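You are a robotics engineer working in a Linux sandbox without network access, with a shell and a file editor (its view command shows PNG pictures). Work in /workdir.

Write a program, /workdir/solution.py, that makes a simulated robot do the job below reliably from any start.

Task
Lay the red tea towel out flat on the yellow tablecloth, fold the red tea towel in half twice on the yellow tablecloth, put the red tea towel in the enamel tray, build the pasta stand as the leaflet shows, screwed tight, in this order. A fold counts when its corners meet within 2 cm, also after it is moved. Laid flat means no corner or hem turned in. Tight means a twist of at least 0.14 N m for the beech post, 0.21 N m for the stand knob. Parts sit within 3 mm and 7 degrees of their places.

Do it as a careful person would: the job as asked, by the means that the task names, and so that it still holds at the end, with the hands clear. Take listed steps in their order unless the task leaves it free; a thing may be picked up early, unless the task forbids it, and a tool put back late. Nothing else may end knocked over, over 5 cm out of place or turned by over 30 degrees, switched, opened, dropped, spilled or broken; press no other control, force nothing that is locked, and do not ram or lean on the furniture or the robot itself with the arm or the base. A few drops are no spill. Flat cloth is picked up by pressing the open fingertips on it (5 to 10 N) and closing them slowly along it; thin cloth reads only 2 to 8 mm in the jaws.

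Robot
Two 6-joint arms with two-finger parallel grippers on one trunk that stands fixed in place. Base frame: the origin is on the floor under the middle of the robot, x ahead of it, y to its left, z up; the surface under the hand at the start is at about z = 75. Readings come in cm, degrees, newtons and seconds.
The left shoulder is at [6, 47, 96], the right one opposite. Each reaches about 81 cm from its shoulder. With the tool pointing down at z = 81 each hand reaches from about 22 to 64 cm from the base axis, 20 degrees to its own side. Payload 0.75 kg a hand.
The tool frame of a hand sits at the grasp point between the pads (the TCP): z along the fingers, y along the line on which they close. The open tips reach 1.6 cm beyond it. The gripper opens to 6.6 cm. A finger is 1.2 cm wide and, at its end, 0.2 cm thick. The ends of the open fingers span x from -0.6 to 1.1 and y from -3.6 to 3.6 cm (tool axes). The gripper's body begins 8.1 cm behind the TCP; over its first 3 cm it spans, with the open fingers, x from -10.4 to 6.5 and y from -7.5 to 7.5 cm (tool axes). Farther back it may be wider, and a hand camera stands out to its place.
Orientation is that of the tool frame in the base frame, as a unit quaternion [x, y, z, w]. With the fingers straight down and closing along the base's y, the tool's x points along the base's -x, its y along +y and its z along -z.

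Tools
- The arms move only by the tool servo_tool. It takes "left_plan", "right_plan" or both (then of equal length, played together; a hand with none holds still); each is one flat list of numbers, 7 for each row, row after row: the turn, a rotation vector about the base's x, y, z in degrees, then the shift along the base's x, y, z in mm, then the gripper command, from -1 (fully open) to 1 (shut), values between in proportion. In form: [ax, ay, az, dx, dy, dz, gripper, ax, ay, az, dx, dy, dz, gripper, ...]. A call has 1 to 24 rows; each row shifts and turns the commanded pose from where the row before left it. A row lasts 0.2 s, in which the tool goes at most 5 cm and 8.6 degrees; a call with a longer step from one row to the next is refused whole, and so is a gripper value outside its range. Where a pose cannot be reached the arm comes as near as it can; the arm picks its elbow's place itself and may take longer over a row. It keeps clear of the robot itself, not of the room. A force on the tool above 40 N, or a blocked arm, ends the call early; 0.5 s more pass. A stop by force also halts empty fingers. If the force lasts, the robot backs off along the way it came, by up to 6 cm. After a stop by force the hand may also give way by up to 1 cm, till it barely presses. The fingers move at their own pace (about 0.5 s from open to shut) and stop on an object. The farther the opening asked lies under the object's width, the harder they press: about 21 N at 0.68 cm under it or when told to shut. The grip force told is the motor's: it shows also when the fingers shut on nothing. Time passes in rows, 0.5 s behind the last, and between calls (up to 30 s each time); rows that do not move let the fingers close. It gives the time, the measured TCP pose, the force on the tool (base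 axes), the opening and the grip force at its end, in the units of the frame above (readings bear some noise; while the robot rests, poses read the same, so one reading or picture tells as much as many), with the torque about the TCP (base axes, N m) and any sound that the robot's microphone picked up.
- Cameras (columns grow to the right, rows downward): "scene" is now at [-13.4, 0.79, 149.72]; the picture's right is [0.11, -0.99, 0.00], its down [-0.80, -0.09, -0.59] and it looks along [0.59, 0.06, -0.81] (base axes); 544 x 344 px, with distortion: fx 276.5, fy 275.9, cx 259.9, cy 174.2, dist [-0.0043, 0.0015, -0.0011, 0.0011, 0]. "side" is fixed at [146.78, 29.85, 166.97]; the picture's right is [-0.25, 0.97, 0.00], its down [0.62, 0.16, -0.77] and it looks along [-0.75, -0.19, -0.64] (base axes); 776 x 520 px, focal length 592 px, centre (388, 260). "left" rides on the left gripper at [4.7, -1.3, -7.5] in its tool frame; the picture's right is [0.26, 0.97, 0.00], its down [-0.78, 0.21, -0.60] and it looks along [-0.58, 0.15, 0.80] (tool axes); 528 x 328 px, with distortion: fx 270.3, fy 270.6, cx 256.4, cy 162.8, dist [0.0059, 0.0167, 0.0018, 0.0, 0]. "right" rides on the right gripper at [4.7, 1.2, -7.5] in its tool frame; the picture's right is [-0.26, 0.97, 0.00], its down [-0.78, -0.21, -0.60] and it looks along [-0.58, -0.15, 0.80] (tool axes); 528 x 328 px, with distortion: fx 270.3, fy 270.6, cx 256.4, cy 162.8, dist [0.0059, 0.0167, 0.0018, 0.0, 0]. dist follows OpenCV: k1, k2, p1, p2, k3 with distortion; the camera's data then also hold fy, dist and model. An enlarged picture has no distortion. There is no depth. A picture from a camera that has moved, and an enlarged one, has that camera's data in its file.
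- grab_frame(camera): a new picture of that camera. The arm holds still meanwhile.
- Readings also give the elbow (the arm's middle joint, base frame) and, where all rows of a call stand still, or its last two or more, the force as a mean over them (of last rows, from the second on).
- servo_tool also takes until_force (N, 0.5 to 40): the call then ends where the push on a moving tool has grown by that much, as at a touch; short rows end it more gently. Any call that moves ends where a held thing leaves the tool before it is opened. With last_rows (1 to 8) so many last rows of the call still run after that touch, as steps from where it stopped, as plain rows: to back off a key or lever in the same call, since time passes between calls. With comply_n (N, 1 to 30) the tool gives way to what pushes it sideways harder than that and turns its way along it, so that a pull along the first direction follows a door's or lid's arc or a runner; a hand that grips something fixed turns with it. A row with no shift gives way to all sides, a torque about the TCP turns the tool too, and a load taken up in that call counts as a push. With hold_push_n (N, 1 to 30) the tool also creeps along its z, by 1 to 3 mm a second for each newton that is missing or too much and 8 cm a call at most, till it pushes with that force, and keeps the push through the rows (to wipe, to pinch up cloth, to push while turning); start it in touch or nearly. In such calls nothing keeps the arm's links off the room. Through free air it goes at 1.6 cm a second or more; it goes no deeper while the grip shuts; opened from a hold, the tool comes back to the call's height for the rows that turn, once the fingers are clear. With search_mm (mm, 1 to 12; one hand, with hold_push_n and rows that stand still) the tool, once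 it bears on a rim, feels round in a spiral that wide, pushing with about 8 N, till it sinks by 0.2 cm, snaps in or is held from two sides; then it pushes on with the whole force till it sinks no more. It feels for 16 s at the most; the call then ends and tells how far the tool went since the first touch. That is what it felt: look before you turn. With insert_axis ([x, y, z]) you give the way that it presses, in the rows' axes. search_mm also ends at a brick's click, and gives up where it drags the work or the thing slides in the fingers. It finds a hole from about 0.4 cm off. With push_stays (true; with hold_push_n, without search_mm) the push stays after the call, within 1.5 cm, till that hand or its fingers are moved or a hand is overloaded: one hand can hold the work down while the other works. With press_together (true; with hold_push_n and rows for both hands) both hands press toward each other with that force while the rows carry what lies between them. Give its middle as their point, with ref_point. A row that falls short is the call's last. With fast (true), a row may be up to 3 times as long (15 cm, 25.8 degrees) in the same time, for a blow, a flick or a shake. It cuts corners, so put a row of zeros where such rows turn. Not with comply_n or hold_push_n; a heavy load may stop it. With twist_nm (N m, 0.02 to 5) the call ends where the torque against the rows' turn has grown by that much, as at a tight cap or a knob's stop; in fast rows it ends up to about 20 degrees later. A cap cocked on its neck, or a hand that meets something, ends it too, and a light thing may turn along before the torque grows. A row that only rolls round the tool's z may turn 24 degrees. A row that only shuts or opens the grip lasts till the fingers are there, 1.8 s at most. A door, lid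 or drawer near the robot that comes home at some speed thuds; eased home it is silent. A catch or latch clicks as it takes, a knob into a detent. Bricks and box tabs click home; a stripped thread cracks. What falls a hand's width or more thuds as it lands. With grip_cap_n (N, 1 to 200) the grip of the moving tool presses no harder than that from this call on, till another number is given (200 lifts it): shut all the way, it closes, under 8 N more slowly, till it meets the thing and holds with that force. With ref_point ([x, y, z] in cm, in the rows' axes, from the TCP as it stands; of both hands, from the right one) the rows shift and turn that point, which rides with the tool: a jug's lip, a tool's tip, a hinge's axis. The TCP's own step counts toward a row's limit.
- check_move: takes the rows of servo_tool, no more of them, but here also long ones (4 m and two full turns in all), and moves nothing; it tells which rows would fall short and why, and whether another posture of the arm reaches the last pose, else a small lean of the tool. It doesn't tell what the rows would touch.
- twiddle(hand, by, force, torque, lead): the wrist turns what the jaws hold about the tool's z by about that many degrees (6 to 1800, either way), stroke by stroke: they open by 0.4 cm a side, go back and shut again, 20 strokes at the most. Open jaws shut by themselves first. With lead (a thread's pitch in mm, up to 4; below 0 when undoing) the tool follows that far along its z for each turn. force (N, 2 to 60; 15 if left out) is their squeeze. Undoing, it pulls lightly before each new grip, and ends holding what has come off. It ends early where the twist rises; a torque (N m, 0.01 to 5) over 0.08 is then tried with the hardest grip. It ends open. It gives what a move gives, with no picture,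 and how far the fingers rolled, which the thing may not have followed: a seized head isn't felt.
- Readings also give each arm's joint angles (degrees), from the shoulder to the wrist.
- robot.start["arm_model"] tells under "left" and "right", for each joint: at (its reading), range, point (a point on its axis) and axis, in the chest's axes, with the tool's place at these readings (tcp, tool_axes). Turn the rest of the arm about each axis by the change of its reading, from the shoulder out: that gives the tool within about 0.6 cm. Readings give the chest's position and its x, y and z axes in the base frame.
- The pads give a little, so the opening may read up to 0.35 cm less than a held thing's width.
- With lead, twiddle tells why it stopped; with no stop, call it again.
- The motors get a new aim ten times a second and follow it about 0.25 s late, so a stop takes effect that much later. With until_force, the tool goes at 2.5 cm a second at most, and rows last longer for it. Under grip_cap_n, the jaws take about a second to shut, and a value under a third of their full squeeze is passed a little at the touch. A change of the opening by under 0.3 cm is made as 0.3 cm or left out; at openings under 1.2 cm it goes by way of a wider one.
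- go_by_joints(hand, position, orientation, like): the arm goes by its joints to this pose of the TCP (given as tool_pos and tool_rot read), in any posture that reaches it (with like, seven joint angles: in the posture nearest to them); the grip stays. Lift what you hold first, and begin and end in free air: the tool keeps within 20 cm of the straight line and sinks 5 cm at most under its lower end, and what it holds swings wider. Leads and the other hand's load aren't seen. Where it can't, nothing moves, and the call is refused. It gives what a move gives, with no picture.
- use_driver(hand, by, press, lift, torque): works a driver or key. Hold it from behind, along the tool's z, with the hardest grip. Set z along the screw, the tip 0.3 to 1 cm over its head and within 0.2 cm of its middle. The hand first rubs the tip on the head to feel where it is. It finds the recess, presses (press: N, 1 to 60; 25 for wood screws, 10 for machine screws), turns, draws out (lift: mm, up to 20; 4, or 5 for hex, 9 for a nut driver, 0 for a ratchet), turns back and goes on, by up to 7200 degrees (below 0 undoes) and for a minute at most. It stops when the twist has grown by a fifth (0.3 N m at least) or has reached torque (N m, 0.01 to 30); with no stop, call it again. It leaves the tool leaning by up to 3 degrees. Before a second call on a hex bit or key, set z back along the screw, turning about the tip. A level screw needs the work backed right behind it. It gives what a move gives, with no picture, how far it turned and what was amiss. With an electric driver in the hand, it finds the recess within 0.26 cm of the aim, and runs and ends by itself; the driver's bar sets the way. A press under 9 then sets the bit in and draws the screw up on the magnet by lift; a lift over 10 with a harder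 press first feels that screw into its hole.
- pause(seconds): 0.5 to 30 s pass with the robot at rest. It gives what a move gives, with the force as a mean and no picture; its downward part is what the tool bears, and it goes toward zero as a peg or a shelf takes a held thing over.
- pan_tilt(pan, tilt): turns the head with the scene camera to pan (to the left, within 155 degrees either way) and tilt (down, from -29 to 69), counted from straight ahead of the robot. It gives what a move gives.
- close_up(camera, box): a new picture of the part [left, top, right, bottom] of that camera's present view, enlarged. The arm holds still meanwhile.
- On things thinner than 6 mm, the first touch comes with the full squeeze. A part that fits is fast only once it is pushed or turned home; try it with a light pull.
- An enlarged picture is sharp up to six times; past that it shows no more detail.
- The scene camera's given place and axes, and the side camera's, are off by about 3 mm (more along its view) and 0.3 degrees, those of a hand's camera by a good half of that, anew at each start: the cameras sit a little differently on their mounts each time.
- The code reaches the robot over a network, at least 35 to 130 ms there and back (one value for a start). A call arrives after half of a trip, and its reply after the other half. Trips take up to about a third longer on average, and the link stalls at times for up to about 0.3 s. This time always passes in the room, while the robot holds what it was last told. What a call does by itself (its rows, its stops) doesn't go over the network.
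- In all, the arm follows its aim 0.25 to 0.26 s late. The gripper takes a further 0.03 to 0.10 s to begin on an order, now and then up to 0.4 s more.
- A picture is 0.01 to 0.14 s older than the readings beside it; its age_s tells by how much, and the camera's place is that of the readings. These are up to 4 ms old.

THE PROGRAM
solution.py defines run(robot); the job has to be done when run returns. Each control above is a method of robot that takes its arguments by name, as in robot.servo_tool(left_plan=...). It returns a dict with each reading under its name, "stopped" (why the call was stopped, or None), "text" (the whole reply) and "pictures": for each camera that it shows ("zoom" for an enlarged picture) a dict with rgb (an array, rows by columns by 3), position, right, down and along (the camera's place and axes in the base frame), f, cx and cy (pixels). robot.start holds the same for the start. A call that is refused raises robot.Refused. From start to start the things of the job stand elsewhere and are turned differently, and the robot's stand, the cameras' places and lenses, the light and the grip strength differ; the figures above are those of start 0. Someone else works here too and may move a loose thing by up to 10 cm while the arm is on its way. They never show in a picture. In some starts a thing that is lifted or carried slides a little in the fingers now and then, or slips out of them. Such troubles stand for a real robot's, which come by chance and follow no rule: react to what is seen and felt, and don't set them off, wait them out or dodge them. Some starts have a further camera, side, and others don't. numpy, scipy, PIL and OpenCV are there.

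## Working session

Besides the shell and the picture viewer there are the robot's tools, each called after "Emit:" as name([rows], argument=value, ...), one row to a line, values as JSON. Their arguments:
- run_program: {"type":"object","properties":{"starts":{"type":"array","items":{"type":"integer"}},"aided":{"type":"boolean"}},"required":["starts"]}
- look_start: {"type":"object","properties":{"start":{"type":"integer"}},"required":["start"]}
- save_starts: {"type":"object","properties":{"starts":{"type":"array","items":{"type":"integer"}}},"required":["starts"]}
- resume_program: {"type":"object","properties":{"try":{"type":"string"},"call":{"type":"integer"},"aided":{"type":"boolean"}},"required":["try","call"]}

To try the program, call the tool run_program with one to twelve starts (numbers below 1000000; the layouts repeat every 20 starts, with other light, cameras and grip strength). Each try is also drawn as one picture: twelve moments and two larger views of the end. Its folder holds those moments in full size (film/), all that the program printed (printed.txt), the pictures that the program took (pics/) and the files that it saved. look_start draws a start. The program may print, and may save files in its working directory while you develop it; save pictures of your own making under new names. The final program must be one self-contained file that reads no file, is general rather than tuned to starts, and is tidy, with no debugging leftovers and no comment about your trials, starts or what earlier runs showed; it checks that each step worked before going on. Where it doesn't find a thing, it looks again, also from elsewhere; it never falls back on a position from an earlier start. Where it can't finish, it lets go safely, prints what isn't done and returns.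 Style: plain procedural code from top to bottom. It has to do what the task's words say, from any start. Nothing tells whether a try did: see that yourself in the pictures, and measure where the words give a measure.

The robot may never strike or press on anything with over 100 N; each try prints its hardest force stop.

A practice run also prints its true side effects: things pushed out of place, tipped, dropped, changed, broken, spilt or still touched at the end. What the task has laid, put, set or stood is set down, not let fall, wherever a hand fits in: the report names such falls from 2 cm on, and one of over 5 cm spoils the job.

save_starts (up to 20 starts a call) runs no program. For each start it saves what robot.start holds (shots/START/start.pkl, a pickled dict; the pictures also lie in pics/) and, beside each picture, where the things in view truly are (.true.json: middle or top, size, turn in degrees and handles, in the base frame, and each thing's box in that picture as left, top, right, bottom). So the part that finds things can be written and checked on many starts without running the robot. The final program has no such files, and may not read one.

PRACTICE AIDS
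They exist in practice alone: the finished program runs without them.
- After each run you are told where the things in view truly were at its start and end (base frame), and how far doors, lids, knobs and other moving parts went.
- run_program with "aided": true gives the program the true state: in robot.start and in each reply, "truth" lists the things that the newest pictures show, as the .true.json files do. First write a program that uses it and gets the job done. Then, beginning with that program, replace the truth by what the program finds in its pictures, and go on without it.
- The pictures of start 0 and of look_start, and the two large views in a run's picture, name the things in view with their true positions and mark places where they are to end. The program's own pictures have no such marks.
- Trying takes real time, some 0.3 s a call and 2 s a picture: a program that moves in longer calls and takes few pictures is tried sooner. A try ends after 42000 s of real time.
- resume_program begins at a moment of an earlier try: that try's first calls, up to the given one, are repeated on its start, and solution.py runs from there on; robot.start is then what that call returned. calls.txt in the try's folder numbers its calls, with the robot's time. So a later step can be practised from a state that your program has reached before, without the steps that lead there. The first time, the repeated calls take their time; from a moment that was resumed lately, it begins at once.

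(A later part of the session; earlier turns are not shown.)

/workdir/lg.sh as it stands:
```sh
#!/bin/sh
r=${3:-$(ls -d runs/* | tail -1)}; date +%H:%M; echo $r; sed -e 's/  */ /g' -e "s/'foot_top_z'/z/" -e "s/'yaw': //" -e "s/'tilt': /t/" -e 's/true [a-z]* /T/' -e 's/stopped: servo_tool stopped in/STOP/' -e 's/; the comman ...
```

```bash
cd /workdir && cat src/core.py
```

```text
import cv2
import numpy as np
from scipy import fft
from scipy.optimize import least_squares
from scipy.spatial import ConvexHull
from scipy.spatial.transform import Rotation

# Lengths are in cm and angles in degrees, in the base frame as the scene camera sees it.
HANDS = ("left", "right")
JOINTS = [0, 1, 3, 4, 5, 6]
UP = np.array([0.0, 0.0, 1.0])
ORIGIN = np.zeros(3)
LEVEL = np.eye(3)
TABLE = 75.0
OPEN = 6.6
TIP = 1.6
REACH = 59.5  # from the shoulder to the wrist
PLAY = np.array([0.13, 1.05, 0.36, 0.1, 0.14, 0.12])  # how far each joint trails its aim by friction
SAG = np.array([0, 1.0, 0, 0, 0, 0])  # how far each joint hangs under its aim
STIFFNESS = np.array([3.0, 10.0, 10.0, 0.7, 2.0, 0.7])  # of the joints, in N cm per square degree

S = {}  # what is known of the robot and the things


class Failed(Exception):
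    """A step could not be done."""


def need(done, what):
    if not done:
        raise Failed(what)


def attempt(step, *args, tries=3):
    """Does a step, and begins it again if it fails."""
    for _ in range(tries - 1):
        try:
            return step(*args)
        except Failed as problem:
            print(f"Trying again: {problem}.")
            log('AGAIN', problem)
    return step(*args)


# ---------------------------------------------------------------- geometry

def vec(*a):
    return np.array(a, float)


def unit(v):
    v = np.asarray(v, float)
    return v / (np.linalg.norm(v, axis=-1, keepdims=True) + 1e-12)


def norm(v):
    return float(np.linalg.norm(v))


def rot(v):
    """Rotation matrix of a rotation vector."""
    return cv2.Rodrigues(np.radians(np.asarray(v, float)))[0]


def rotvec(R):
    return Rotation.from_matrix(R).as_rotvec(degrees=True)


def turn_onto(a, b):
    """The smallest rotation that takes the direction a to b."""
    normal = np.cross(unit(a), unit(b))
    return rot(unit(normal) * angle(a, b))


def angle(a, b):
    return float(np.degrees(np.arccos(np.clip(unit(a) @ unit(b), -1, 1))))


def heading(yaw):
    return vec(np.cos(np.radians(yaw)), np.sin(np.radians(yaw)), 0)


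def bearing(v):
    return float(np.degrees(np.arctan2(v[1], v[0])))


def wrap(a, period=360):
    return (a + period / 2) % period - period / 2


def at_height(p, z):
    return vec(p[0], p[1], z)


def apart(a, b):
    """Level distance."""
    return float(np.hypot(a[0] - b[0], a[1] - b[1]))


def tool(yaw, lean=0.0):
    """Fingers down, the hand camera looking toward yaw, the fingers leaning that way by lean."""
    return rot(yaw * UP) @ rot((0, -lean, 0)) @ np.diag([-1.0, 1.0, -1.0])


# ---------------------------------------------------------------- arm model

def forward(hand, q):
    """Tool position, tool axes and Jacobian at the joint angles q, as the motors tell them."""
    m = S["model"][hand]
    R, t = LEVEL, ORIGIN
    axes, points = [], []
    for a, c, d in zip(m["axis"], m["point"], q - m["at"]):
        axes.append(R @ a)
        points.append(R @ c + t)
        turn = rot(a * d)
        R, t = R @ turn, t + R @ (c - turn @ c)
    p, axes = R @ m["tcp"] + t, np.array(axes)
    return p, R @ m["axes"], np.vstack([np.radians(np.cross(axes, p - np.array(points))).T, axes.T])


def actual(hand, q, errors=None):
    """The same for the real arm: errors holds its joint offsets, its base's shift and tilt, and its sag."""
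    e = S["errors"][hand] if errors is None else errors
    upper, fore, wrist = np.sin(np.radians([q[1] + 11, q[1] + q[2], q[1] + q[2] + q[4]]))
    p, R, J = forward(hand, q + e[:6] + vec(0, e[11] * (upper + fore - 1.4) / 2, e[12] * (fore - 1), 0, e[13] * wrist, 0))
    tilt = rot((e[9], e[10], 0))
    return tilt @ (p - shoulder(hand)) + shoulder(hand) + e[6:9], tilt @ R, J


def shoulder(hand):
    return S["model"][hand]["point"][1]


def inverse(hand, p, R, q, model=actual, stiff=0.3):
    """Joint angles near q for a tool pose, and whether they reach it."""
    low, high = S["model"][hand]["range"].T
    weight = vec(1, 1, 1, stiff, stiff, stiff)
    q = np.array(q, float)
    for _ in range(40):
        p0, R0, J = model(hand, q)
        e = np.r_[p - p0, rotvec(R @ R0.T)] * weight
        if norm(e) < 0.002:
            break
        J = J * weight[:, None]
        step = np.linalg.solve(J.T @ J + 1e-4 * np.eye(6), J.T @ e)
        q = np.clip(q + step * min(1, 20 / (abs(step).max() + 1e-9)), low + 3, high - 3)
    return q, norm(e) < 0.05


def posture(hand, p, R):
    """Joint angles with the elbow up and the wrist bent down for a tool pose, or None."""
    m = S["model"][hand]
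    way = bearing(p - 20 * R[:, 2] - shoulder(hand))
    base = m["at"][0] + wrap(way - bearing(m["point"][4] - shoulder(hand))) * np.sign(m["axis"][0][2])
    seeds = [vec(base, 25, 70, 0, 70, roll) for roll in range(-150, 151, 30)]
    q, reached = inverse(hand, p, R, min(seeds, key=lambda s: norm(rotvec(forward(hand, s)[1] @ R.T))))
    return q if reached and q[2] > 18 and q[4] > 12 and abs(q[3]) < 110 else None


def setup(robot):
    start = robot.start
    S.clear()
    S.update(robot=robot, model={}, errors={}, mount={}, lens={}, q={}, slack={}, grip={}, opening={}, force={}, sights={}, held={},
             built=[], filled=[], strays=set())
    origin, axes = vec(*start["chest position"]), np.array(start["chest axes"], float).T
    for hand in HANDS:
        m = start["arm_model"][hand]
        S["model"][hand] = dict(
            at=vec(*m["at"])[JOINTS], range=np.array(m["range"])[JOINTS],
            point=np.array(m["point"])[JOINTS] @ axes.T + origin, axis=unit(np.array(m["axis"])[JOINTS] @ axes.T),
            tcp=axes @ m["tcp"] + origin, axes=Rotation.from_matrix(axes @ np.array(m["tool_axes"]).T).as_matrix())
        S["errors"][hand], S["slack"][hand], S["sights"][hand] = np.zeros(14), np.zeros(6), []
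        S["grip"][hand] = start[hand + "_opening"]
    note(start)
    S["aim"] = {hand: forward(hand, S["q"][hand])[1] for hand in HANDS}


def note(reply):
    """Keeps the readings of a reply; the joint angles are sharpened by the finer tool readings."""
    for hand in HANDS:
        if hand + "_tool_pos" in reply:
            q = vec(*reply[hand + "_joint angles"])[JOINTS]
            p, R, J = forward(hand, q)
            e = np.r_[reply[hand + "_tool_pos"] - p, rotvec(Rotation.from_quat(reply[hand + "_tool_rot"]).as_matrix() @ R.T)]
            weight = vec(5, 5, 5, 1, 1, 1)
            J = J * weight[:, None]
            S["q"][hand] = q + np.linalg.solve(J.T @ J + np.eye(6), J.T @ (e * weight))
            S["opening"][hand] = reply[hand + "_opening"]
            S["force"][hand] = vec(*reply.get(hand + "_mean force", reply[hand + "_contact_force"]))
            S["reply"] = reply
    return reply


def track(reply, args):
    """Follows how the tools are told to stand; a stop sets the aim of both arms to where they are."""
    for hand in HANDS:
        for turn in np.reshape(args.get(hand + "_plan", []), (-1, 7))[:, :3]:
            S["aim"][hand] = rot(turn) @ S["aim"][hand]
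        if reply.get("stopped"):
            S["aim"][hand], S["slack"][hand] = forward(hand, S["q"][hand])[1], np.zeros(6)
    return reply


def call(name, **args):
    return track(note(getattr(S["robot"], name)(**args)), args)


def pose(hand):
    return actual(hand, S["q"][hand])[:2]


# ---------------------------------------------------------------- moving

def row(a, b, opening, share=1.0):
    """A row of servo_tool that goes that share of the way from the aim a to the aim b."""
    turn, shift = rotvec(b[1] @ a[1].T), 10 * (b[0] - a[0])
    return [float(v) for v in (*turn * share, *shift * share, np.clip(1 - 2 * opening / OPEN, -1, 1))]


def still(openings):
    """Rows in which only the fingers move."""
    return sum((row((ORIGIN, LEVEL), (ORIGIN, LEVEL), opening) for opening in openings), [])


def follow(ways, openings=None, rest=1, free=True, **options):
    """Takes the arms along ways, {hand: [joint angles, ...]}, in step, leading each joint by its friction.

    With free false, what an arm falls short of its way is remembered as the push that it keeps up.
    """
    S["grip"].update(openings or {})
    targets, runs, plans, size = {}, {}, {hand: [] for hand in ways}, 3 if options.get("fast") else 1
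    for hand, way in ways.items():
        q, slack, run = S["q"][hand], S["slack"][hand], np.zeros(6)
        targets[hand] = [q + slack]
        for k, step in enumerate(way):
            slack = np.clip(np.clip(slack, -PLAY, PLAY) + PLAY * (step - q) / 0.03, -PLAY, PLAY)
            targets[hand] += [q + slack] * (k == 0) + [step + slack]
            q, run = step, run * (run * (step - q) >= 0) + step - q
        runs[hand] = run
    aims = {hand: [forward(hand, q) for q in qs] for hand, qs in targets.items()}
    if all(abs(qs[1] - qs[0]).max() < 0.5 for qs in targets.values()):
        aims = {hand: poses[:1] + poses[2:] for hand, poses in aims.items()}
    for k in range(1, min(map(len, aims.values()))):
        whole = [row(poses[k - 1], poses[k], 0) for poses in aims.values()]
        n = int(max(max(norm(r[:3]) / 8.4, norm(r[3:6]) / 49) for r in whole) / size) + 1
        for hand, poses in aims.items():
            plans[hand] += row(poses[k - 1], poses[k], S["grip"][hand], 1 / n) * n
    plans = {hand + "_plan": rows + still([S["grip"][hand]] * rest) for hand, rows in plans.items()}
    for first in range(0, min(map(len, plans.values())), 24 * 7):
        reply = call("servo_tool", **{name: rows[first:first + 24 * 7] for name, rows in plans.items()}, **options)
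        if reply["stopped"]:
            break
    for hand, run in runs.items():
        slack = targets[hand][-1] - S["q"][hand]
        followed = (abs(run) > 0.7) | ((S["q"][hand] - ways[hand][-1] + run) * np.sign(run) > 0.1) & (abs(run) > 0.03)
        if not reply["stopped"]:
            S["slack"][hand] = np.where(followed, PLAY * np.sign(run), np.clip(slack, -PLAY, PLAY)) if free else slack
    return reply


def lines(paths, step=3.0):
    """Joint angles along straight lines from where the tools are through their poses, {hand: [(p, R), ...]}, in step."""
    paths = {hand: [pose(hand), *poses] for hand, poses in paths.items()}
    ways = {hand: [S["q"][hand]] for hand in paths}
    for leg in range(1, min(map(len, paths.values()))):
        legs = {hand: (*path[leg - 1], path[leg][0] - path[leg - 1][0], rotvec(path[leg][1] @ path[leg - 1][1].T)) for hand, path in paths.items()}
        n = int(max(max(norm(by) / step, norm(turn) / min(max(7.5, 1.6 * step), 4 * step)) for _, _, by, turn in legs.values())) + 1
        for hand, (p, R, by, turn) in legs.items():
            for k in range(1, n + 1):
                q, reached = inverse(hand, p + by * k / n, rot(turn * k / n) @ R, ways[hand][-1])
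                if not reached and norm(actual(hand, q)[0] - p - by * k / n) > 0.7:
                    raise Failed(f"the {hand} arm does not reach {np.round(p + by).tolist()}")
                ways[hand].append(q)
    return {hand: way[1:] for hand, way in ways.items()}


def carry(paths, step=2.5, least=0.08, **options):
    """Takes what the hands hold along their paths, and tells whether they still hold it."""
    ways = lines(paths, step)
    for _ in range(4):
        stopped = follow(ways, **options)["stopped"]
        if not stopped or min(S["opening"][hand] for hand in ways) < least:
            break
        done = int(np.argmin(sum(np.linalg.norm(np.array(way) - S["q"][hand], axis=1) for hand, way in ways.items())))
        ways = {hand: way[min(done + 1, len(way) - 1):] for hand, way in ways.items()}
    return min(S["opening"][hand] for hand in ways) >= least


def straight(hand, poses, step=3.0):
    return lines({hand: poses}, step)[hand]


def move(hand, p, R=None, step=3.0, opening=None, **options):
    R = pose(hand)[1] if R is None else R
    return follow({hand: straight(hand, [(np.array(p, float), R)], step)}, None if opening is None else {hand: opening}, **options)


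def shift(hand, by, **options):
    return move(hand, pose(hand)[0] + by, **options)


def drawn_in(hand, p, R):
    """The point p, drawn level toward the shoulder as far as it takes to reach it."""
    arm = p - 20 * R[:, 2] - shoulder(hand)
    room = np.sqrt(REACH ** 2 - arm[2] ** 2)
    return p - at_height(arm, 0) * max(0, 1 - room / apart(arm, ORIGIN))


def column(hand, q, height, step):
    """Joint angles that take the tool straight up from where it is at q to height."""
    p, R, _ = actual(hand, q)
    way = [q]
    for z in np.linspace(p[2], height, int(max(height - p[2], 0) / step + 0.9) + 1)[1:]:
        way.append(inverse(hand, drawn_in(hand, at_height(p, z), R), R, way[-1])[0])
    return way


def route(hand, p, R, height, step):
    """Joint angles that take the tool up to height, across by the joints, and down to the pose."""
    goal = posture(hand, np.array(p, float), R)
    if goal is None:
        raise Failed(f"the {hand} arm does not reach {np.round(p).tolist()}")
    way, down = column(hand, S["q"][hand], height, step), column(hand, goal, height, step)[::-1]
    q0, a, b = way[-1], actual(hand, way[-1])[0], actual(hand, down[0])[0]
    n = int(max(1.2 * norm(b - a) / step, abs(down[0] - q0).max() / (2 * step))) + 1
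    for k in range(1, n + 1):
        q = q0 + (down[0] - q0) * k / n
        here, axes, _ = actual(hand, q)
        way.append(inverse(hand, at_height(here, max(here[2], a[2] + (b[2] - a[2]) * k / n)), axes, q)[0])
    return way[1:] + down[1:]


def together(ways, openings=None, **options):
    """Follows ways of unequal length."""
    n = max(map(len, ways.values()))
    return follow({hand: way + way[-1:] * (n - len(way)) for hand, way in ways.items()}, openings, **options)


def travel(goals, height=0.0, step=4.5, opening=None, **options):
    """Takes the tools through free air, at height or above, to their poses, {hand: (p, R)}."""
    openings = None if opening is None else dict.fromkeys(goals, opening)
    reply = together({hand: route(hand, p, R, height, step) for hand, (p, R) in goals.items()}, openings, **options)
    need(not reply["stopped"], "an arm was stopped on its way")


def rise(hands, height, step=4.0, **options):
    return together({hand: column(hand, S["q"][hand], height, step) for hand in hands}, **options)


def settle(hand, p, R, within=0.06, point=ORIGIN, tries=6, along=ORIGIN):
    """Brings the tool, and most exactly its point (tool axes), to the pose against the joints' friction; errors along matter less."""
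    scale = LEVEL - 0.75 * np.outer(along, along)
    for _ in range(tries):
        here, axes, J = actual(hand, S["q"][hand])
        off, turned = p + R @ point - here - axes @ point, rotvec(R @ axes.T)
        if norm(scale @ off) < within and norm(turned) < 0.6 + 3 * within:
            return True
        if norm(off) > 0.8 or norm(turned) > 2:
            move(hand, p, R, step=0.8)
            continue
        J = np.vstack([scale @ (J[:3] + np.radians(np.cross(J[3:].T, axes @ point)).T), 0.06 * J[3:]])
        wanted, best = np.r_[scale @ off, 0.06 * turned], None
        for choice in range(1, 64):
            used = np.array([choice >> j & 1 for j in range(6)], bool)
            step = np.zeros(6)
            step[used] = np.linalg.lstsq(J[:, used], wanted, rcond=None)[0]
            doubt = 0.04 + np.maximum(0.14 - abs(step), 0) + 0.08 * abs(np.sign(step) * PLAY - S["slack"][hand])
            cost = norm(J @ step - wanted) ** 2 + norm(doubt * used * np.linalg.norm(J, axis=0)) ** 2
            if best is None or cost < best[0]:
                best = cost, step
        follow({hand: [S["q"][hand] + best[1]]})
    return False


def reach(goals, within=0.4, step=3.0, **options):
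    """Moves straight to the poses, {hand: (p, R)}, and moves on if the soft joints leave a tool short of its pose."""
    for _ in range(3):
        reply = follow(lines({hand: [goal] for hand, goal in goals.items()}, step), **options)
        goals = {hand: goal for hand, goal in goals.items() if norm(pose(hand)[0] - goal[0]) > within}
        if reply["stopped"] or not goals:
            break
    return reply


def pushed(hand, way):
    """Notes that the joints are loaded by a push of the tool along way."""
    torque = actual(hand, S["q"][hand])[2][:3].T @ unit(way)
    S["slack"][hand] = PLAY * np.clip(torque / 0.1, -1, 1)


def bias(hand, push):
    """Takes the lead out of the joints and sets their aims so that the tool pushes with that force where it is."""
    q = S["q"][hand]
    aim = q + actual(hand, q)[2][:3].T @ push / STIFFNESS
    rows = row(forward(hand, q + S["slack"][hand]), forward(hand, aim), S["grip"][hand])
    if not call("servo_tool", **{hand + "_plan": rows})["stopped"]:
        S["slack"][hand] = aim - S["q"][hand]


def grip(hand, opening, **options):
    """Moves only the fingers, and returns the opening that they reach."""
    S["grip"][hand] = opening
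    call("servo_tool", **{hand + "_plan": still([opening] * 2)}, **options)
    return S["opening"][hand]
```

```bash
cd /workdir && cat src/cloth.py src/main.py src/dev.py src/x.py src/t1.py
```

```text
# ---------------------------------------------------------------- seeing the towel

AREA, CELL = ((16, 80), (-2, 76)), 0.2
TOWEL = (37.7, 27.7)
TRAY, RIM = (24.6, 19.1), 2.9


def disc(radius):
    n = 2 * int(round(radius / CELL)) + 1
    return cv2.getStructuringElement(cv2.MORPH_ELLIPSE, (n, n))


def cells(points):
    """Rows and columns in a map of the area."""
    return (np.asarray(points)[..., :2] - vec(AREA[0][0], AREA[1][0])) / CELL


def places(cells, z=TABLE):
    xy = np.asarray(cells) * CELL + vec(AREA[0][0], AREA[1][0])
    return np.concatenate([xy, np.full_like(xy[..., :1], z)], -1)


def largest(mask):
    """The outline of the largest patch of a map, as rows and columns."""
    outlines = cv2.findContours(mask.astype(np.uint8), cv2.RETR_EXTERNAL, cv2.CHAIN_APPROX_NONE)[0]
    return max(outlines, key=cv2.contourArea)[:, 0, ::-1] if outlines else np.zeros((0, 2), int)


def filled(outline, like):
    return cv2.fillPoly(np.zeros(like.shape[:2], np.uint8), [np.round(outline[:, ::-1]).astype(np.int32)], 1) > 0


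def tints(rgb, shown):
    """How much redder, bluer and lighter than the tablecloth each place is."""
    r, g, b = np.log(cv2.GaussianBlur(rgb.astype(np.float32) + 6, (0, 0), 0.7)).transpose(2, 0, 1)
    yellow = shown & (r - g < 0.35) & (g - b > 0.2) & (r > 4.7)
    return [c - np.median(c[yellow if yellow.any() else shown]) for c in (r - g, b - g, r)]


def table_map(pic, z=TABLE + 0.2):
    """Maps of where the picture shows the towel and the bare tablecloth."""
    rgb, _, shown = top_view(pic, z, CELL, AREA)
    redder, bluer, lighter = tints(rgb, shown)
    red = shown & (redder > 0.3) & (bluer > 0.12) & (lighter > -1.1)
    checks = largest(cv2.morphologyEx(red.astype(np.uint8), cv2.MORPH_CLOSE, disc(1.3)))
    towel = np.zeros_like(red)
    if len(checks) > 40:
        core = filled(checks, red)
        near = cv2.dilate(core.astype(np.uint8), disc(1.0)) > 0
        usual = np.median(bluer[core])
        pale = (bluer > 0.55 * usual) & (bluer < usual + 0.09) & (lighter > -0.33)
        towel = filled(largest(cv2.morphologyEx((core | near & pale).astype(np.uint8), cv2.MORPH_OPEN, disc(0.2))), red)
    bare = shown & (abs(redder) < 0.2) & (bluer < 0.13 + 0.25 * np.minimum(lighter, 0))
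    return dict(towel=towel, bare=bare, shown=shown, rgb=rgb, tints=(redder, bluer, lighter))


def four_corners(outline):
    """The four points of an outline that span the most of it, counter-clockwise from above."""
    hull = outline[ConvexHull(outline).vertices].astype(float)
    gap = hull[None] - hull[:, None]
    side = gap[:, :, None, 0] * gap[:, None, :, 1] - gap[:, :, None, 1] * gap[:, None, :, 0]
    a, c = np.unravel_index(np.argmax(side.max(2) - side.min(2)), side.shape[:2])
    return hull[[a, side[a, c].argmin(), c, side[a, c].argmax()]]


def corner_at(outline, guess, a, b):
    """The corner near guess whose edges leave it along a and b, and how much of its tip is missing; or None."""
    near = outline[np.linalg.norm(outline - guess, axis=1) < 10]
    if len(near) < 30:
        return None
    tip, sides = near[np.argmin(near @ (a + b))], []
    for along, inward in ((a, b), (b, a)):
        far, off = (outline - tip) @ along, (outline - tip) @ inward
        on = (far > 3) & (far < 8) & (abs(off) < 3)
        if on.sum() < 12:
            return None
        slope, first = np.polyfit(far[on], off[on], 1)
        sides.append((tip + first * inward, along + slope * inward))
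    (p, u), (q, v) = sides
    corner = p + u * np.linalg.lstsq(np.c_[u, -v], q - p, rcond=None)[0][0]
    return corner, np.linalg.norm(near - corner, axis=1).min()


def sharp_corners(outline, corners):
    """The corners of a four-sided outline more exactly, and the most that is missing of their tips."""
    found = [corner_at(outline, corners[k], unit(corners[k - 1] - corners[k]), unit(corners[k - 3] - corners[k])) or (corners[k], 9.0) for k in range(4)]
    return np.array([p if cut < 2 else corner for (p, cut), corner in zip(found, corners)]), max(cut for _, cut in found)


def free_area(m):
    """Where the table begins along x, and where the board with the stand's parts ends along y."""
    _, bluer, lighter = m["tints"]
    seen = m["shown"] & ~(cv2.dilate(m["towel"].astype(np.uint8), disc(1.0)) > 0)
    found = []
    for axis, tint, box in ((0, lighter, ((17, 8), (30, 60))), (1, lighter / 3 - bluer, ((30, -1), (56, 20)))):
        (top, left), (bottom, right) = cells(box).astype(int)
        steps = np.ma.masked_array(cv2.Sobel(cv2.GaussianBlur(tint, (0, 0), 1.5), -1, axis, 1 - axis), ~seen)[top:bottom, left:right]
        found.append(box[0][axis] + CELL * np.argmax(steps.filled(0).mean(1 - axis)) + 0.3)
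    return found


def rim_near(blue, outline):
    """How well the tray's rim fits the blue places round that outline, and the tray's middle and the way its length points."""
    box = cv2.boxPoints(cv2.minAreaRect(outline.astype(np.float32)))
    best = at_height(places(box.mean(0)), TABLE), wrap(bearing(max(box[1] - box[0], box[2] - box[1], key=norm)), 180)
    for step in (0.5, 0.15):
        line = np.arange(-6, 7) * step
        tries = [(best[0] + vec(x, y, 0), best[1] + 2 * a) for x in line for y in line for a in line[::2]]
        scores = sample(cv2.GaussianBlur(blue, (0, 0), 0.8 * step / CELL), cells([border(*t, TRAY, 2) for t in tries])[..., ::-1]).mean(1)
        best = tries[np.argmax(scores)]
    return scores.max(), best


def tray_in(pic):
    """The middle of the tray, empty or with the towel in it, and the way its length points; or None."""
    m = table_map(pic, TABLE + RIM)
    redder, bluer, lighter = m["tints"]
    white = m["shown"] & (bluer > 0.2) & (redder < 0.02) & (lighter > -0.45) & ~m["towel"]
    found = [(0.04, None)]
    for dish in (white.astype(np.uint8), cv2.morphologyEx((white | m["towel"]).astype(np.uint8), cv2.MORPH_CLOSE, disc(1.5))):
        outline = largest(cv2.morphologyEx(dish, cv2.MORPH_OPEN, disc(1.5)))
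        if len(outline) > 200 and (filled(outline, white) & white).sum() > 60 / CELL ** 2:
            blue = bluer - redder - np.median((bluer - redder)[filled(outline, white) & white])
            found.append(rim_near(np.clip(blue, 0, 0.2) * ~m["towel"], outline))
    log('rim', [round(float(f[0]), 3) for f in found])
    return max(found, key=lambda f: f[0])[1]


def rectangle(middle, yaw, size):
    """Corners counter-clockwise from the near right one."""
    return middle + np.array([a * size[0] * heading(yaw) + b * size[1] * heading(yaw + 90) for a, b in ((-1, -1), (1, -1), (1, 1), (-1, 1))]) / 2


def border(middle, yaw, size, gap=0.0):
    """Points along the sides of a rectangle, but not within gap of its corners."""
    corners = rectangle(middle, yaw, size)
    ends = [(a + gap * unit(b - a), b - gap * unit(b - a)) for a, b in zip(corners, np.roll(corners, -1, 0))]
    return np.vstack([np.linspace(a, b, 14) for a, b in ends])


def stripes(pic, edge, way, length):
    """The towel's pattern in five bands, at each mm of that length from the line between two points on."""
    start = at_height(edge[0], TABLE + 0.2) + np.outer(np.linspace(0.06, 0.94, 100), edge[1] - edge[0])
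    grid = start + np.arange(0, length, 0.1)[:, None, None] * way
    r, g, _ = np.log(sample(pic["rgb"].astype(np.float32) + 6, project(pic, grid))).reshape(len(grid), 5, -1, 3).mean(2).T
    return g - r


def place_in(pattern, piece, guess):
    """Where, near guess, a piece of the pattern begins at the right and at the left side."""
    found = {}
    for band, beside in ((2, None), (1, 2), (0, 1), (3, 2), (4, 3)):
        match = cv2.matchTemplate(pattern[band].copy(), piece[band].copy(), cv2.TM_CCOEFF_NORMED).ravel()
        found[band] = 0.1 * np.argmax(match - 0.1 * (0.1 * np.arange(len(match)) - found.get(beside, guess)) ** 2)
    log('bands', vec(*[found[k] for k in range(5)]), 'guess', guess)
    return vec(found[0], found[4])


# ---------------------------------------------------------------- the job

def get_ready():
    """Finds the stand's parts, and learns from looking at them where each arm truly is."""
    mount_cameras(S["robot"].start)
    survey()
    for hand in HANDS:
        calibrate(hand, VIEWS[hand])
        log(hand, S['errors'][hand])
        park(hand)
    checkpoint('cal')


def give_up():
    """Sets down what the hands hold, and takes them clear."""
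    for hand in HANDS:
        try:
            if S["grip"][hand] < S["opening"][hand] - 0.08 and tips(hand)[2] > TABLE + 2:
                shift(hand, (TABLE + 2 - tips(hand)[2]) * UP, until_force=12)
            let_go(hand, width=OPEN)
            park(hand, height=min(pose(hand)[0][2] + 6, TABLE + 40))
        except (Failed, S["robot"].Refused) as problem:
            print(f"The {hand} hand stays where it is: {problem}.")


def run(robot):
    setup(robot)
    undone = ["laying the towel flat, folding it twice and putting it in the tray", "building the pasta stand"]
    try:
        get_ready()
        for step in (tidy_towel, build_stand):
            step()
            undone.pop(0)
        print("The folded towel is in the tray and the pasta stand is built.")
    except (Failed, robot.Refused) as problem:
        log('FAILED', problem); checkpoint('failed')
        give_up()
        print(f"Stopped, because {problem}. Not done: {'; '.join(undone)}.")


import pickle, base64, zlib, traceback, time
np.set_printoptions(precision=2, suppress=True, linewidth=200)
T0 = time.time()
def log(*a):
    with open('log.txt', 'a') as f:
        print(f"[{S.get('reply', {}).get('time_s', 0):.0f}#{S.get('calls', 0)} {time.time()-T0:.0f}]", *[round(x, 2) if isinstance(x, float) else x for x in a], file=f)
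def lean_copy(x):
    if isinstance(x, dict):
        return {k: lean_copy(v) for k, v in x.items() if k not in ('robot', 'pictures', 'truth') and not isinstance(k, tuple) and not (k == 'rgb' and 'eye' in x)}
    if isinstance(x, list): return [lean_copy(v) for v in x]
    return x
def checkpoint(name):
    pickle.dump(lean_copy(S), open(f'cp_{name}.pkl', 'wb')); log('checkpoint', name)
def dump(name, x):
    pickle.dump(x, open(name + '.pkl', 'wb'))
def call(name, **args):
    r = track(note(getattr(S["robot"], name)(**args)), args)
    S['calls'] = S.get('calls', 0) + 1
    if 'truth' in r: S['truth'] = r['truth']
    if r.get('stopped'): log('  stopped:', name, str(r['stopped'])[:150])
    return r
def truth(name=None):
    t = S['truth']; t = t['things'] if isinstance(t, dict) else t
    return t if name is None else next((o for o in t if name in o['name']), None)
def resume(robot):
    if not STATE: return False
    S.clear(); S.update(pickle.loads(zlib.decompress(base64.b64decode(STATE)))); S['robot'] = robot
    S.setdefault('held', {}); S.setdefault('built', []); S.setdefault('filled', []); S.setdefault('strays', set()); S.setdefault('aim', {h: forward(h, S['q'][h] + S['slack'][h])[1] for h in HANDS})
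    return True
def keep(name, pic):
    dump(f"pic_{S['calls']:04d}_{name}", {k: v for k, v in pic.items() if not isinstance(k, tuple)})
    return pic
_look = look
def look(camera, *a, **k):
    return keep(camera, _look(camera, *a, **k))
_follow = follow
def follow(ways, *a, **k):
    before = {h: (S['q'][h].copy(), S['slack'][h].copy()) for h in ways}
    r = _follow(ways, *a, **k)
    with open('moves.pkl', 'ab') as f:
        pickle.dump((S['calls'], before, {h: np.array(w) for h, w in ways.items()}, {h: (S['q'][h], S['slack'][h], S['force'][h], r[h + '_moment']) for h in ways}, k), f)
    return r
def text2(r):
    for l in r['text'].split('\n'):
        if any(k in l.lower() for k in ('sound', 'click', 'crack', 'thud', 'heard')): log('   |', l[:200])
def begin(robot, hands=HANDS):
    if resume(robot): return
    setup(robot); mount_cameras(robot.start); survey()
    log({k: v[0] for k, v in S['parts'].items()})
    for hand in hands:
        r = calibrate(hand, VIEWS[hand]); log(hand, len(r) // 6, S['errors'][hand], float(np.sqrt((r ** 2).mean())))
        park(hand)
    checkpoint('cal')
OFF = vec(0.4, 0.25, 0)
def tc():
    t = truth('tea towel'); c = np.array(t['own_corners'])[[1, 2, 3, 0]] + OFF
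    return c
def tw(name, seen=None, side=False):
    if side: sv(name)
    try:
        t = truth('tea towel'); c = tc()
        log(name, *[' '.join(f'{v:.1f}' for v in p) + ' |' for p in c], 'open', t['lies_open'], 'top', t['top_z'], '' if seen is None else 'seen ' + ' '.join('-' if p is None else '(%.1f %.1f)' % tuple((p[0] if isinstance(p, tuple) else p)[:2]) for p in seen))
    except Exception as e: log(name, 'no truth', seen)
def errs(name, pairs=((0, 1), (3, 2), (0, 3), (1, 2), (0, 2), (1, 3))):
    t = tc(); log('   ERR', name, *[f"{a}{b}:{np.linalg.norm(t[a] - t[b]):.1f}({(t[a] - t[b])[0]:.1f},{(t[a] - t[b])[1]:.1f})" for a, b in pairs])
def sv(name):
    if not S.get('noside'):
        try: dump(f"pic_{S['calls']+1:04d}_{name}_s", call('close_up', camera='side', box=[330, 130, 690, 371])['pictures']['zoom']['rgb'])
        except Exception as e: log(e)
def hs(name=''):
    log('   ', name, *[f"{h} {tips(h).round(1)} t{np.degrees(pose(h)[1][2, 1]):.2f} o{S['opening'][h]} F{S['force'][h].round(1)}" for h in S.get('hs', HANDS)])
def fresh(robot):
    old = pickle.loads(zlib.decompress(base64.b64decode(STATE)))
    setup(robot); mount_cameras(robot.start)
    for k in ('errors', 'mount', 'parts'): S[k] = old[k]
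    follow(lines({'left': [(shoulder('left') + vec(27, 12, 3), tool(20))], 'right': [(shoulder('right') + vec(22, 33, 3), tool(50))]}, 4.5)); point_head(8, 50)
def again(robot, calls):
    # resume at any call: calibration from the stored state, readings from robot.start
    resume(robot); note(robot.start); S['calls'] = calls
    for h in HANDS:
        S['slack'][h] = np.zeros(6); S['grip'][h] = 0 if S['opening'][h] < 1.5 else S['opening'][h]
def tp(name):
    if name == 'rod':
        h = truth('hub'); rods = [o for o in S['truth'] if 'rod' in o['name'] and o['centre'][2] > 80]
        return h and log('   rods', *[f"{bearing(vec(*o['centre']) - h['centre']):.0f}:{ROD + FACE - apart(o['centre'], h['centre']):.2f}/{o['tilt']}" for o in rods])
    for o in S['truth']:
        if name in o['name']: log('   true', o['name'], np.array(o['centre']) + OFF, {k: v for k, v in o.items() if k not in ('name', 'centre', 'size', 'box')})
def sz(name, p, r=15):
    try:
        c = prepared(call('grab_frame', camera='side')['pictures']['side']) if 'side' not in S['lens'] else S['lens']['side']
        S['lens']['side'] = c; u = project(c, p); w = max(r * c['f'] / norm(p - c['eye']), 44)
        dump(f"pic_{S['calls']+1:04d}_{name}_s", call('close_up', camera='side', box=[int(u[0] - 1.49 * w), int(u[1] - w), int(u[0] + 1.49 * w), int(u[1] + w)])['pictures']['zoom']['rgb'])
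    except Exception as e: log(e)
def text(r): log('   |', ' '.join(l for l in r['text'].split('\n') if not any(k in l for k in ('_tool_', 'elbow', 'joint', 'chest', 'head pan', 'time_s', 'right_')))[:600])

def build_stand(): pass
_attempt = attempt
def attempt(step, *a, tries=3):
    return _attempt(step, *a, tries=1 if step is fold_and_stow else 2 if step is lay_flat else tries)
```

```bash
cd /workdir; ./lg.sh 'exact\|stroked\| rim\|spread\|drawn left\|hang left' 170; ls runs/073_start1; cat tmp/tv.sh tmp/nl.py tmp/d3.py
```

```text
21:37
runs/073_start1
36#26 left [-0.21 -0.26 -0.55 0.78 -0.86 1.95 -0.29 0.16 -0.14 0.7 0. -0.23 0.05 0.13]
84#45 right [0.21 0.55 -0.54 -0.87 -3.26 -0.43 -1.04 0.01 0.15 -0.12 -0.1 -0.26 -0.07 0.1]
92#46 checkpoint cal
95#48 edge 22.5 11.5
95#49 tray (array([38.93, 52.06, 75.]), np.float64(2.0454206466674805))
98#51 vacated 0.0
107#57 tray (array([46.7 , 58.75, 75.]), np.float64(0.0))
107#58 seen 28.2 16.1 75.1 | 62.7 23.1 75.1 | 58.0 36.8 75.1 | 27.2 29.4 75.1 | open 0.52 top 78.7 seen (28.1 15.6) (64.6 21.3) (58.5 35.8) (26.8 32.3)
107#58 flat? [0.71 11.88 5.86 10.95] 0.53 0.5
115#62 vacated 10.92
116#63 bear left [29.2 30.4 75.3] t-0.32 o6.26 F[0.7 -0.3 4.9] right [30.1 16.6 75.2] t-0.59 o6.33 F[-0.5 -4.5 7.3]
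119#64 bear left [31.4 30.6 75.2] t-0.43 o1.3 F[-5.7 1.6 8.3] right [31.7 17.2 75.2] t0.05 o0.1 F[-10.3 -14.4 9.9]
120#65 bear left [31.5 30.7 75.2] t-0.13 o1.22 F[-4.8 1.1 3.8] right [31.7 17.2 75.2] t0.05 o0.1 F[-9.9 -12.9 9.7]
120#65 pinched left [31.5 30.7 75.2] t-0.13 o1.22 F[-4.8 1.1 3.8] right [31.7 17.2 75.2] t0.05 o0.1 F[-9.9 -12.9 9.7]
124#66 AGAIN the towel slipped from a hand
136#71 seen 34.8 32.1 77.6 | 41.7 24.4 75.1 | 30.1 39.4 76.8 | 25.1 33.5 75.1 | open 0.22 top 81.8 seen (34.2 19.8) (42.0 32.7) (31.2 39.8) (25.4 29.8)
141#74 vacated 0.32
143#75 bear left [34. 22.9 75.2] t0.12 o0.0 F[0.3 0.6 6.2] right [25.9 -11.8 93.1] t-0.71 o0.0 F[3.4 6.2 -0.2]
151#80 seen 30.9 25.9 77.8 | 34.8 16.1 75.1 | 30.0 34.5 76.6 | 21.0 31.8 74.2 | open 0.24 top 80.4 seen (25.3 14.2) (38.2 24.0) (34.5 32.0) (21.2 26.3)
151#80 flat? [21.47 18.84 23.25 14.93] 1.41 0.21
158#85 vacated 0.0
160#86 bear left [24.1 25.2 76.4] t-0.56 o6.29 F[1.4 -1.3 2.7] right [27.3 16.3 75.5] t-1.23 o6.26 F[-2.1 -4.9 5.6]
161#87 bear left [24.2 25.1 75.6] t-0.61 o6.29 F[1.8 -1.2 3.] right [27.3 16.4 75.5] t-1.23 o6.27 F[-4.8 -10.3 9.]
162#88 bear left [24.2 25.1 75.] t-0.70 o6.29 F[0.9 -1.1 5.6] right [27.3 16.5 75.5] t-0.75 o6.27 F[-4.1 -9.8 8.9]
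165#89 bear left [25.8 26.1 75.] t-0.24 o1.95 F[-4.9 2.4 7.6] right [28.6 17.3 75.6] t0.16 o1.74 F[-6.8 -10.4 9.]
167#90 bear left [25.9 26.2 75.] t-0.16 o0.22 F[-1.6 0.6 4.2] right [28.6 17.3 75.6] t0.17 o1.74 F[-6.8 -10.2 8.8]
167#90 pinched left [25.9 26.2 75.] t-0.16 o0.22 F[-1.6 0.6 4.2] right [28.6 17.3 75.6] t0.17 o1.74 F[-6.8 -10.2 8.8]
190#107 hang 28.3 20.6 97.1 | 27.7 8.7 107.9 | 26.7 19.9 88.7 | 25.2 39.4 106.0 | open 0.15 top 114.7 
199#111 seen 40.6 24.1 75.1 | 27.5 7.5 76.1 | 45.3 20.4 75.1 | 20.6 41.0 71.3 | open 0.42 top 79.1 seen (21.8 12.2) (27.6 6.6) (45.6 22.6) (22.2 37.0)
204#114 vacated 0.0
206#115 bear left [35.4 15.6 74.9] t-0.03 o0.0 F[-3.6 4.8 3.3] right [26. -11.7 93.5] t-0.72 o4.97 F[3.2 5.9 -0.4]
215#120 seen 40.6 24.1 75.1 | 27.5 7.5 76.1 | 45.3 20.4 75.1 | 20.6 41.0 71.3 | open 0.42 top 79.1 seen (21.8 12.2) (27.6 6.6) (45.6 22.6) (22.2 37.0)
221#123 vacated 0.0
222#124 bear left [23.4 12.7 75.1] t0.07 o0.0 F[-1.6 3.9 4.8] right [26. -11.7 93.5] t-0.68 o4.97 F[3.2 6.1 -0.5]
231#129 seen 41.0 25.9 75.1 | 33.4 10.4 76.1 | 45.3 20.6 75.1 | 19.9 39.8 70.1 | open 0.38 top 79.9 seen (25.0 14.8) (33.5 9.9) (45.4 22.8) (21.8 36.0)
231#131 flat? [27.9 10.09 10.66 6.26] 9.0 0.3
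231#132 tray (array([46.7 , 58.75, 75.]), np.float64(0.0))
234#134 vacated 0.0
244#142 tray (array([38.55, 51.32, 75.]), np.float64(2.045405387878418))
244#142 FAILED the towel does not lie flat
244#142 checkpoint failed
calls.txt
cp_cal.pkl
cp_failed.pkl
film
film.png
log.txt
moves.pkl
pic_0004_scene.pkl
pic_0005_scene.pkl
pic_0006_scene.pkl
pic_0007_scene.pkl
pic_0008_scene.pkl
pic_0009_scene.pkl
pic_0010_scene.pkl
pic_0011_scene.pkl
pic_0012_scene.pkl
pic_0014_left.pkl
pic_0016_left.pkl
pic_0018_left.pkl
pic_0020_left.pkl
pic_0022_left.pkl
pic_0024_left.pkl
pic_0026_left.pkl
pic_0030_right.pkl
pic_0032_right.pkl
pic_0034_right.pkl
pic_0036_right.pkl
pic_0039_right.pkl
pic_0042_right.pkl
pic_0045_right.pkl
pic_0048_scene.pkl
pic_0049_scene.pkl
pic_0051_scene.pkl
pic_0057_scene.pkl
pic_0058_scene.pkl
pic_0062_scene.pkl
pic_0071_scene.pkl
pic_0074_scene.pkl
pic_0080_scene.pkl
pic_0085_scene.pkl
pic_0111_scene.pkl
pic_0114_scene.pkl
pic_0120_scene.pkl
pic_0123_scene.pkl
pic_0129_scene.pkl
pic_0131_flat_s.pkl
pic_0132_scene.pkl
pic_0134_scene.pkl
pic_0142_scene.pkl
pics
printed.txt
solution.py
#!/bin/sh
# tv.sh COLS CELL AREA: top views of all scene pictures of the last run -> tmp/m.png; side pictures -> tmp/m1.png
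cd /workdir; r=$(ls -d runs/* | tail -1); n=$(basename $r | cut -c1-3)
python3 tmp/v.py ${4:-3} ${5:-500} '*_s' 2>/dev/null && cp tmp/m.png tmp/m1.png
python3 tmp/nl.py ${1:-3} ${2:-0.09} ${3:-17,66,8,52} $(ls $r | grep _scene | sed -e "s/pic_0*/$n:/" -e 's/.pkl//')
python3 - <<'E2'
import cv2,numpy as np,glob
if glob.glob(sorted(glob.glob('/workdir/runs/*'))[-1]+'/*_s.pkl'):
    a,b=cv2.imread('/workdir/tmp/m.png'),cv2.imread('/workdir/tmp/m1.png');W=max(a.shape[1],b.shape[1])
    cv2.imwrite('/workdir/tmp/m.png',np.vstack([np.pad(i,((0,0),(0,W-i.shape[1]),(0,0))) for i in (a,b)]))
E2
# top views with a 5 cm grid: nl.py COLS CELL x0,x1,y0,y1 run:name ...
import sys,pickle,glob,numpy as np,cv2
ns={};exec(open('/workdir/src/core.py').read()+open('/workdir/src/vision.py').read()+open('/workdir/src/parts.py').read(),ns)
ims=[];cols=int(sys.argv[1]);cell=float(sys.argv[2]);x0,x1,y0,y1=eval(sys.argv[3])
for a in sys.argv[4:]:
    r,n=a.split(':');f=sorted(glob.glob(f'/workdir/runs/{r}*/pic_*{n}.pkl'))[-1];p=pickle.load(open(f,'rb'))
    rgb=ns['top_view'](p,75.2,cell,((x0,x1),(y0,y1)))[0]
    im=np.ascontiguousarray(rgb[::-1,::-1,::-1]).astype(np.uint8);cv2.putText(im,a,(30,14),0,.5,(255,0,0))
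    for x in range((x0//5+1)*5,x1,5):
        cv2.putText(im,str(x),(0,int((x1-x)/cell)+4),0,.35,(0,0,0))
        for y in range((y0//5+1)*5,y1,5): cv2.circle(im,(int((y1-y)/cell),int((x1-x)/cell)),1,(255,0,0),-1)
    for y in range((y0//5+1)*5,y1,5): cv2.putText(im,str(y),(int((y1-y)/cell)-6,im.shape[0]-3),0,.35,(0,200,0))
    ims.append(im)
while len(ims)%cols: ims.append(ims[0]*0)
cv2.imwrite('/workdir/tmp/m.png',np.vstack([np.hstack(ims[i:i+cols]) for i in range(0,len(ims),cols)]))
exec(open('/workdir/tmp/dry.py').read())
VERB=int(sys.argv[1]) if len(sys.argv)>1 else 0
seq=[(27,15,60,16,60,37,27,36),(22,14,54,14,54,42,22,42),(25.5,14.5,63,14.5,63,42.2,25.5,42.2),(25.5,14.5,63,14.5,63,42.2,25.5,42.2),(22,14,35,14,35,42,22,42),(25,14,44,14,44,42,25,42),(25,14,44,14,44,42,25,42),
     (25.5,15,53,15,53,34,25.5,34),(22,13,31,13,31,32,22,32),(24.5,13,38.5,13,38.5,32,24.5,32)]; n=[0]
def pts(a): return np.c_[np.reshape(a,(-1,2)),np.full(len(a)//2,75.)]
def see_():
    ns['let_down']()
    c=pts(seq[min(n[0],len(seq)-1)]); n[0]+=1; print('see',c[:,:2].ravel()); return dict(pic=None,outline=np.vstack([np.linspace(a,b,40) for a,b in zip(c,np.roll(c,-1,0))]),corners=c,cut=0.2)
def close_(d,p,*a):
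    for h in d:
        pp,RR=ns['pose'](h); ns['move'](h,pp+5.7*d[h]-0.6*ns['UP'],RR); S['opening'][h]=.3; S['grip'][h]=0
no=lambda *a,**k:0
Z=np.zeros((320,390),bool); S['towel']=pts((1,2,3,4,5,9)); tray=[(np.array([40,48.,75]),10)]
_mt=ns['move_tray']; _lg=ns['let_go']
def lg(*h,**k):
    f=sys._getframe(1)
    if f.f_code.co_name=='move_tray': tray[0]=f.f_locals['goal']
    _lg(*h,**k)
T=Z.copy(); T[140:160,290:320]=1
ns.update(tw=no,see_towel=see_,errs=no,press=no,bear=no,close_along=close_,see_table=no,free_area=lambda m:(22.3,11.6),table_map=lambda p,z=0:dict(towel=T if z else Z,bare=Z),tray_in=lambda p:tray[0],let_go=lg,
  spread=lambda m:m-2.6,stripes=no,place_in=lambda p,q,g:np.array([g,g]),trailing=lambda l:np.array([l-3.2]*2),get_ready=lambda:ns['park'](),build_stand=no)
ns['setup']=no
ns['run'](R)
for hs_ in (['left'],['right'],['left','right']):
    ns['travel']({h:ns['fingertips'](h,np.array([25,14+25*(h=='left'),75.]),35,90) for h in hs_})
    for h in hs_: S['grip'][h]=0; S['opening'][h]=.3
    ns['let_down'](); print('let down',hs_)
```

```bash
cd /workdir && python3 tmp/nl.py 3 0.1 17,68,4,50 073:58_scene 073:62_scene 073:71_scene
```

```text
(no output)
```

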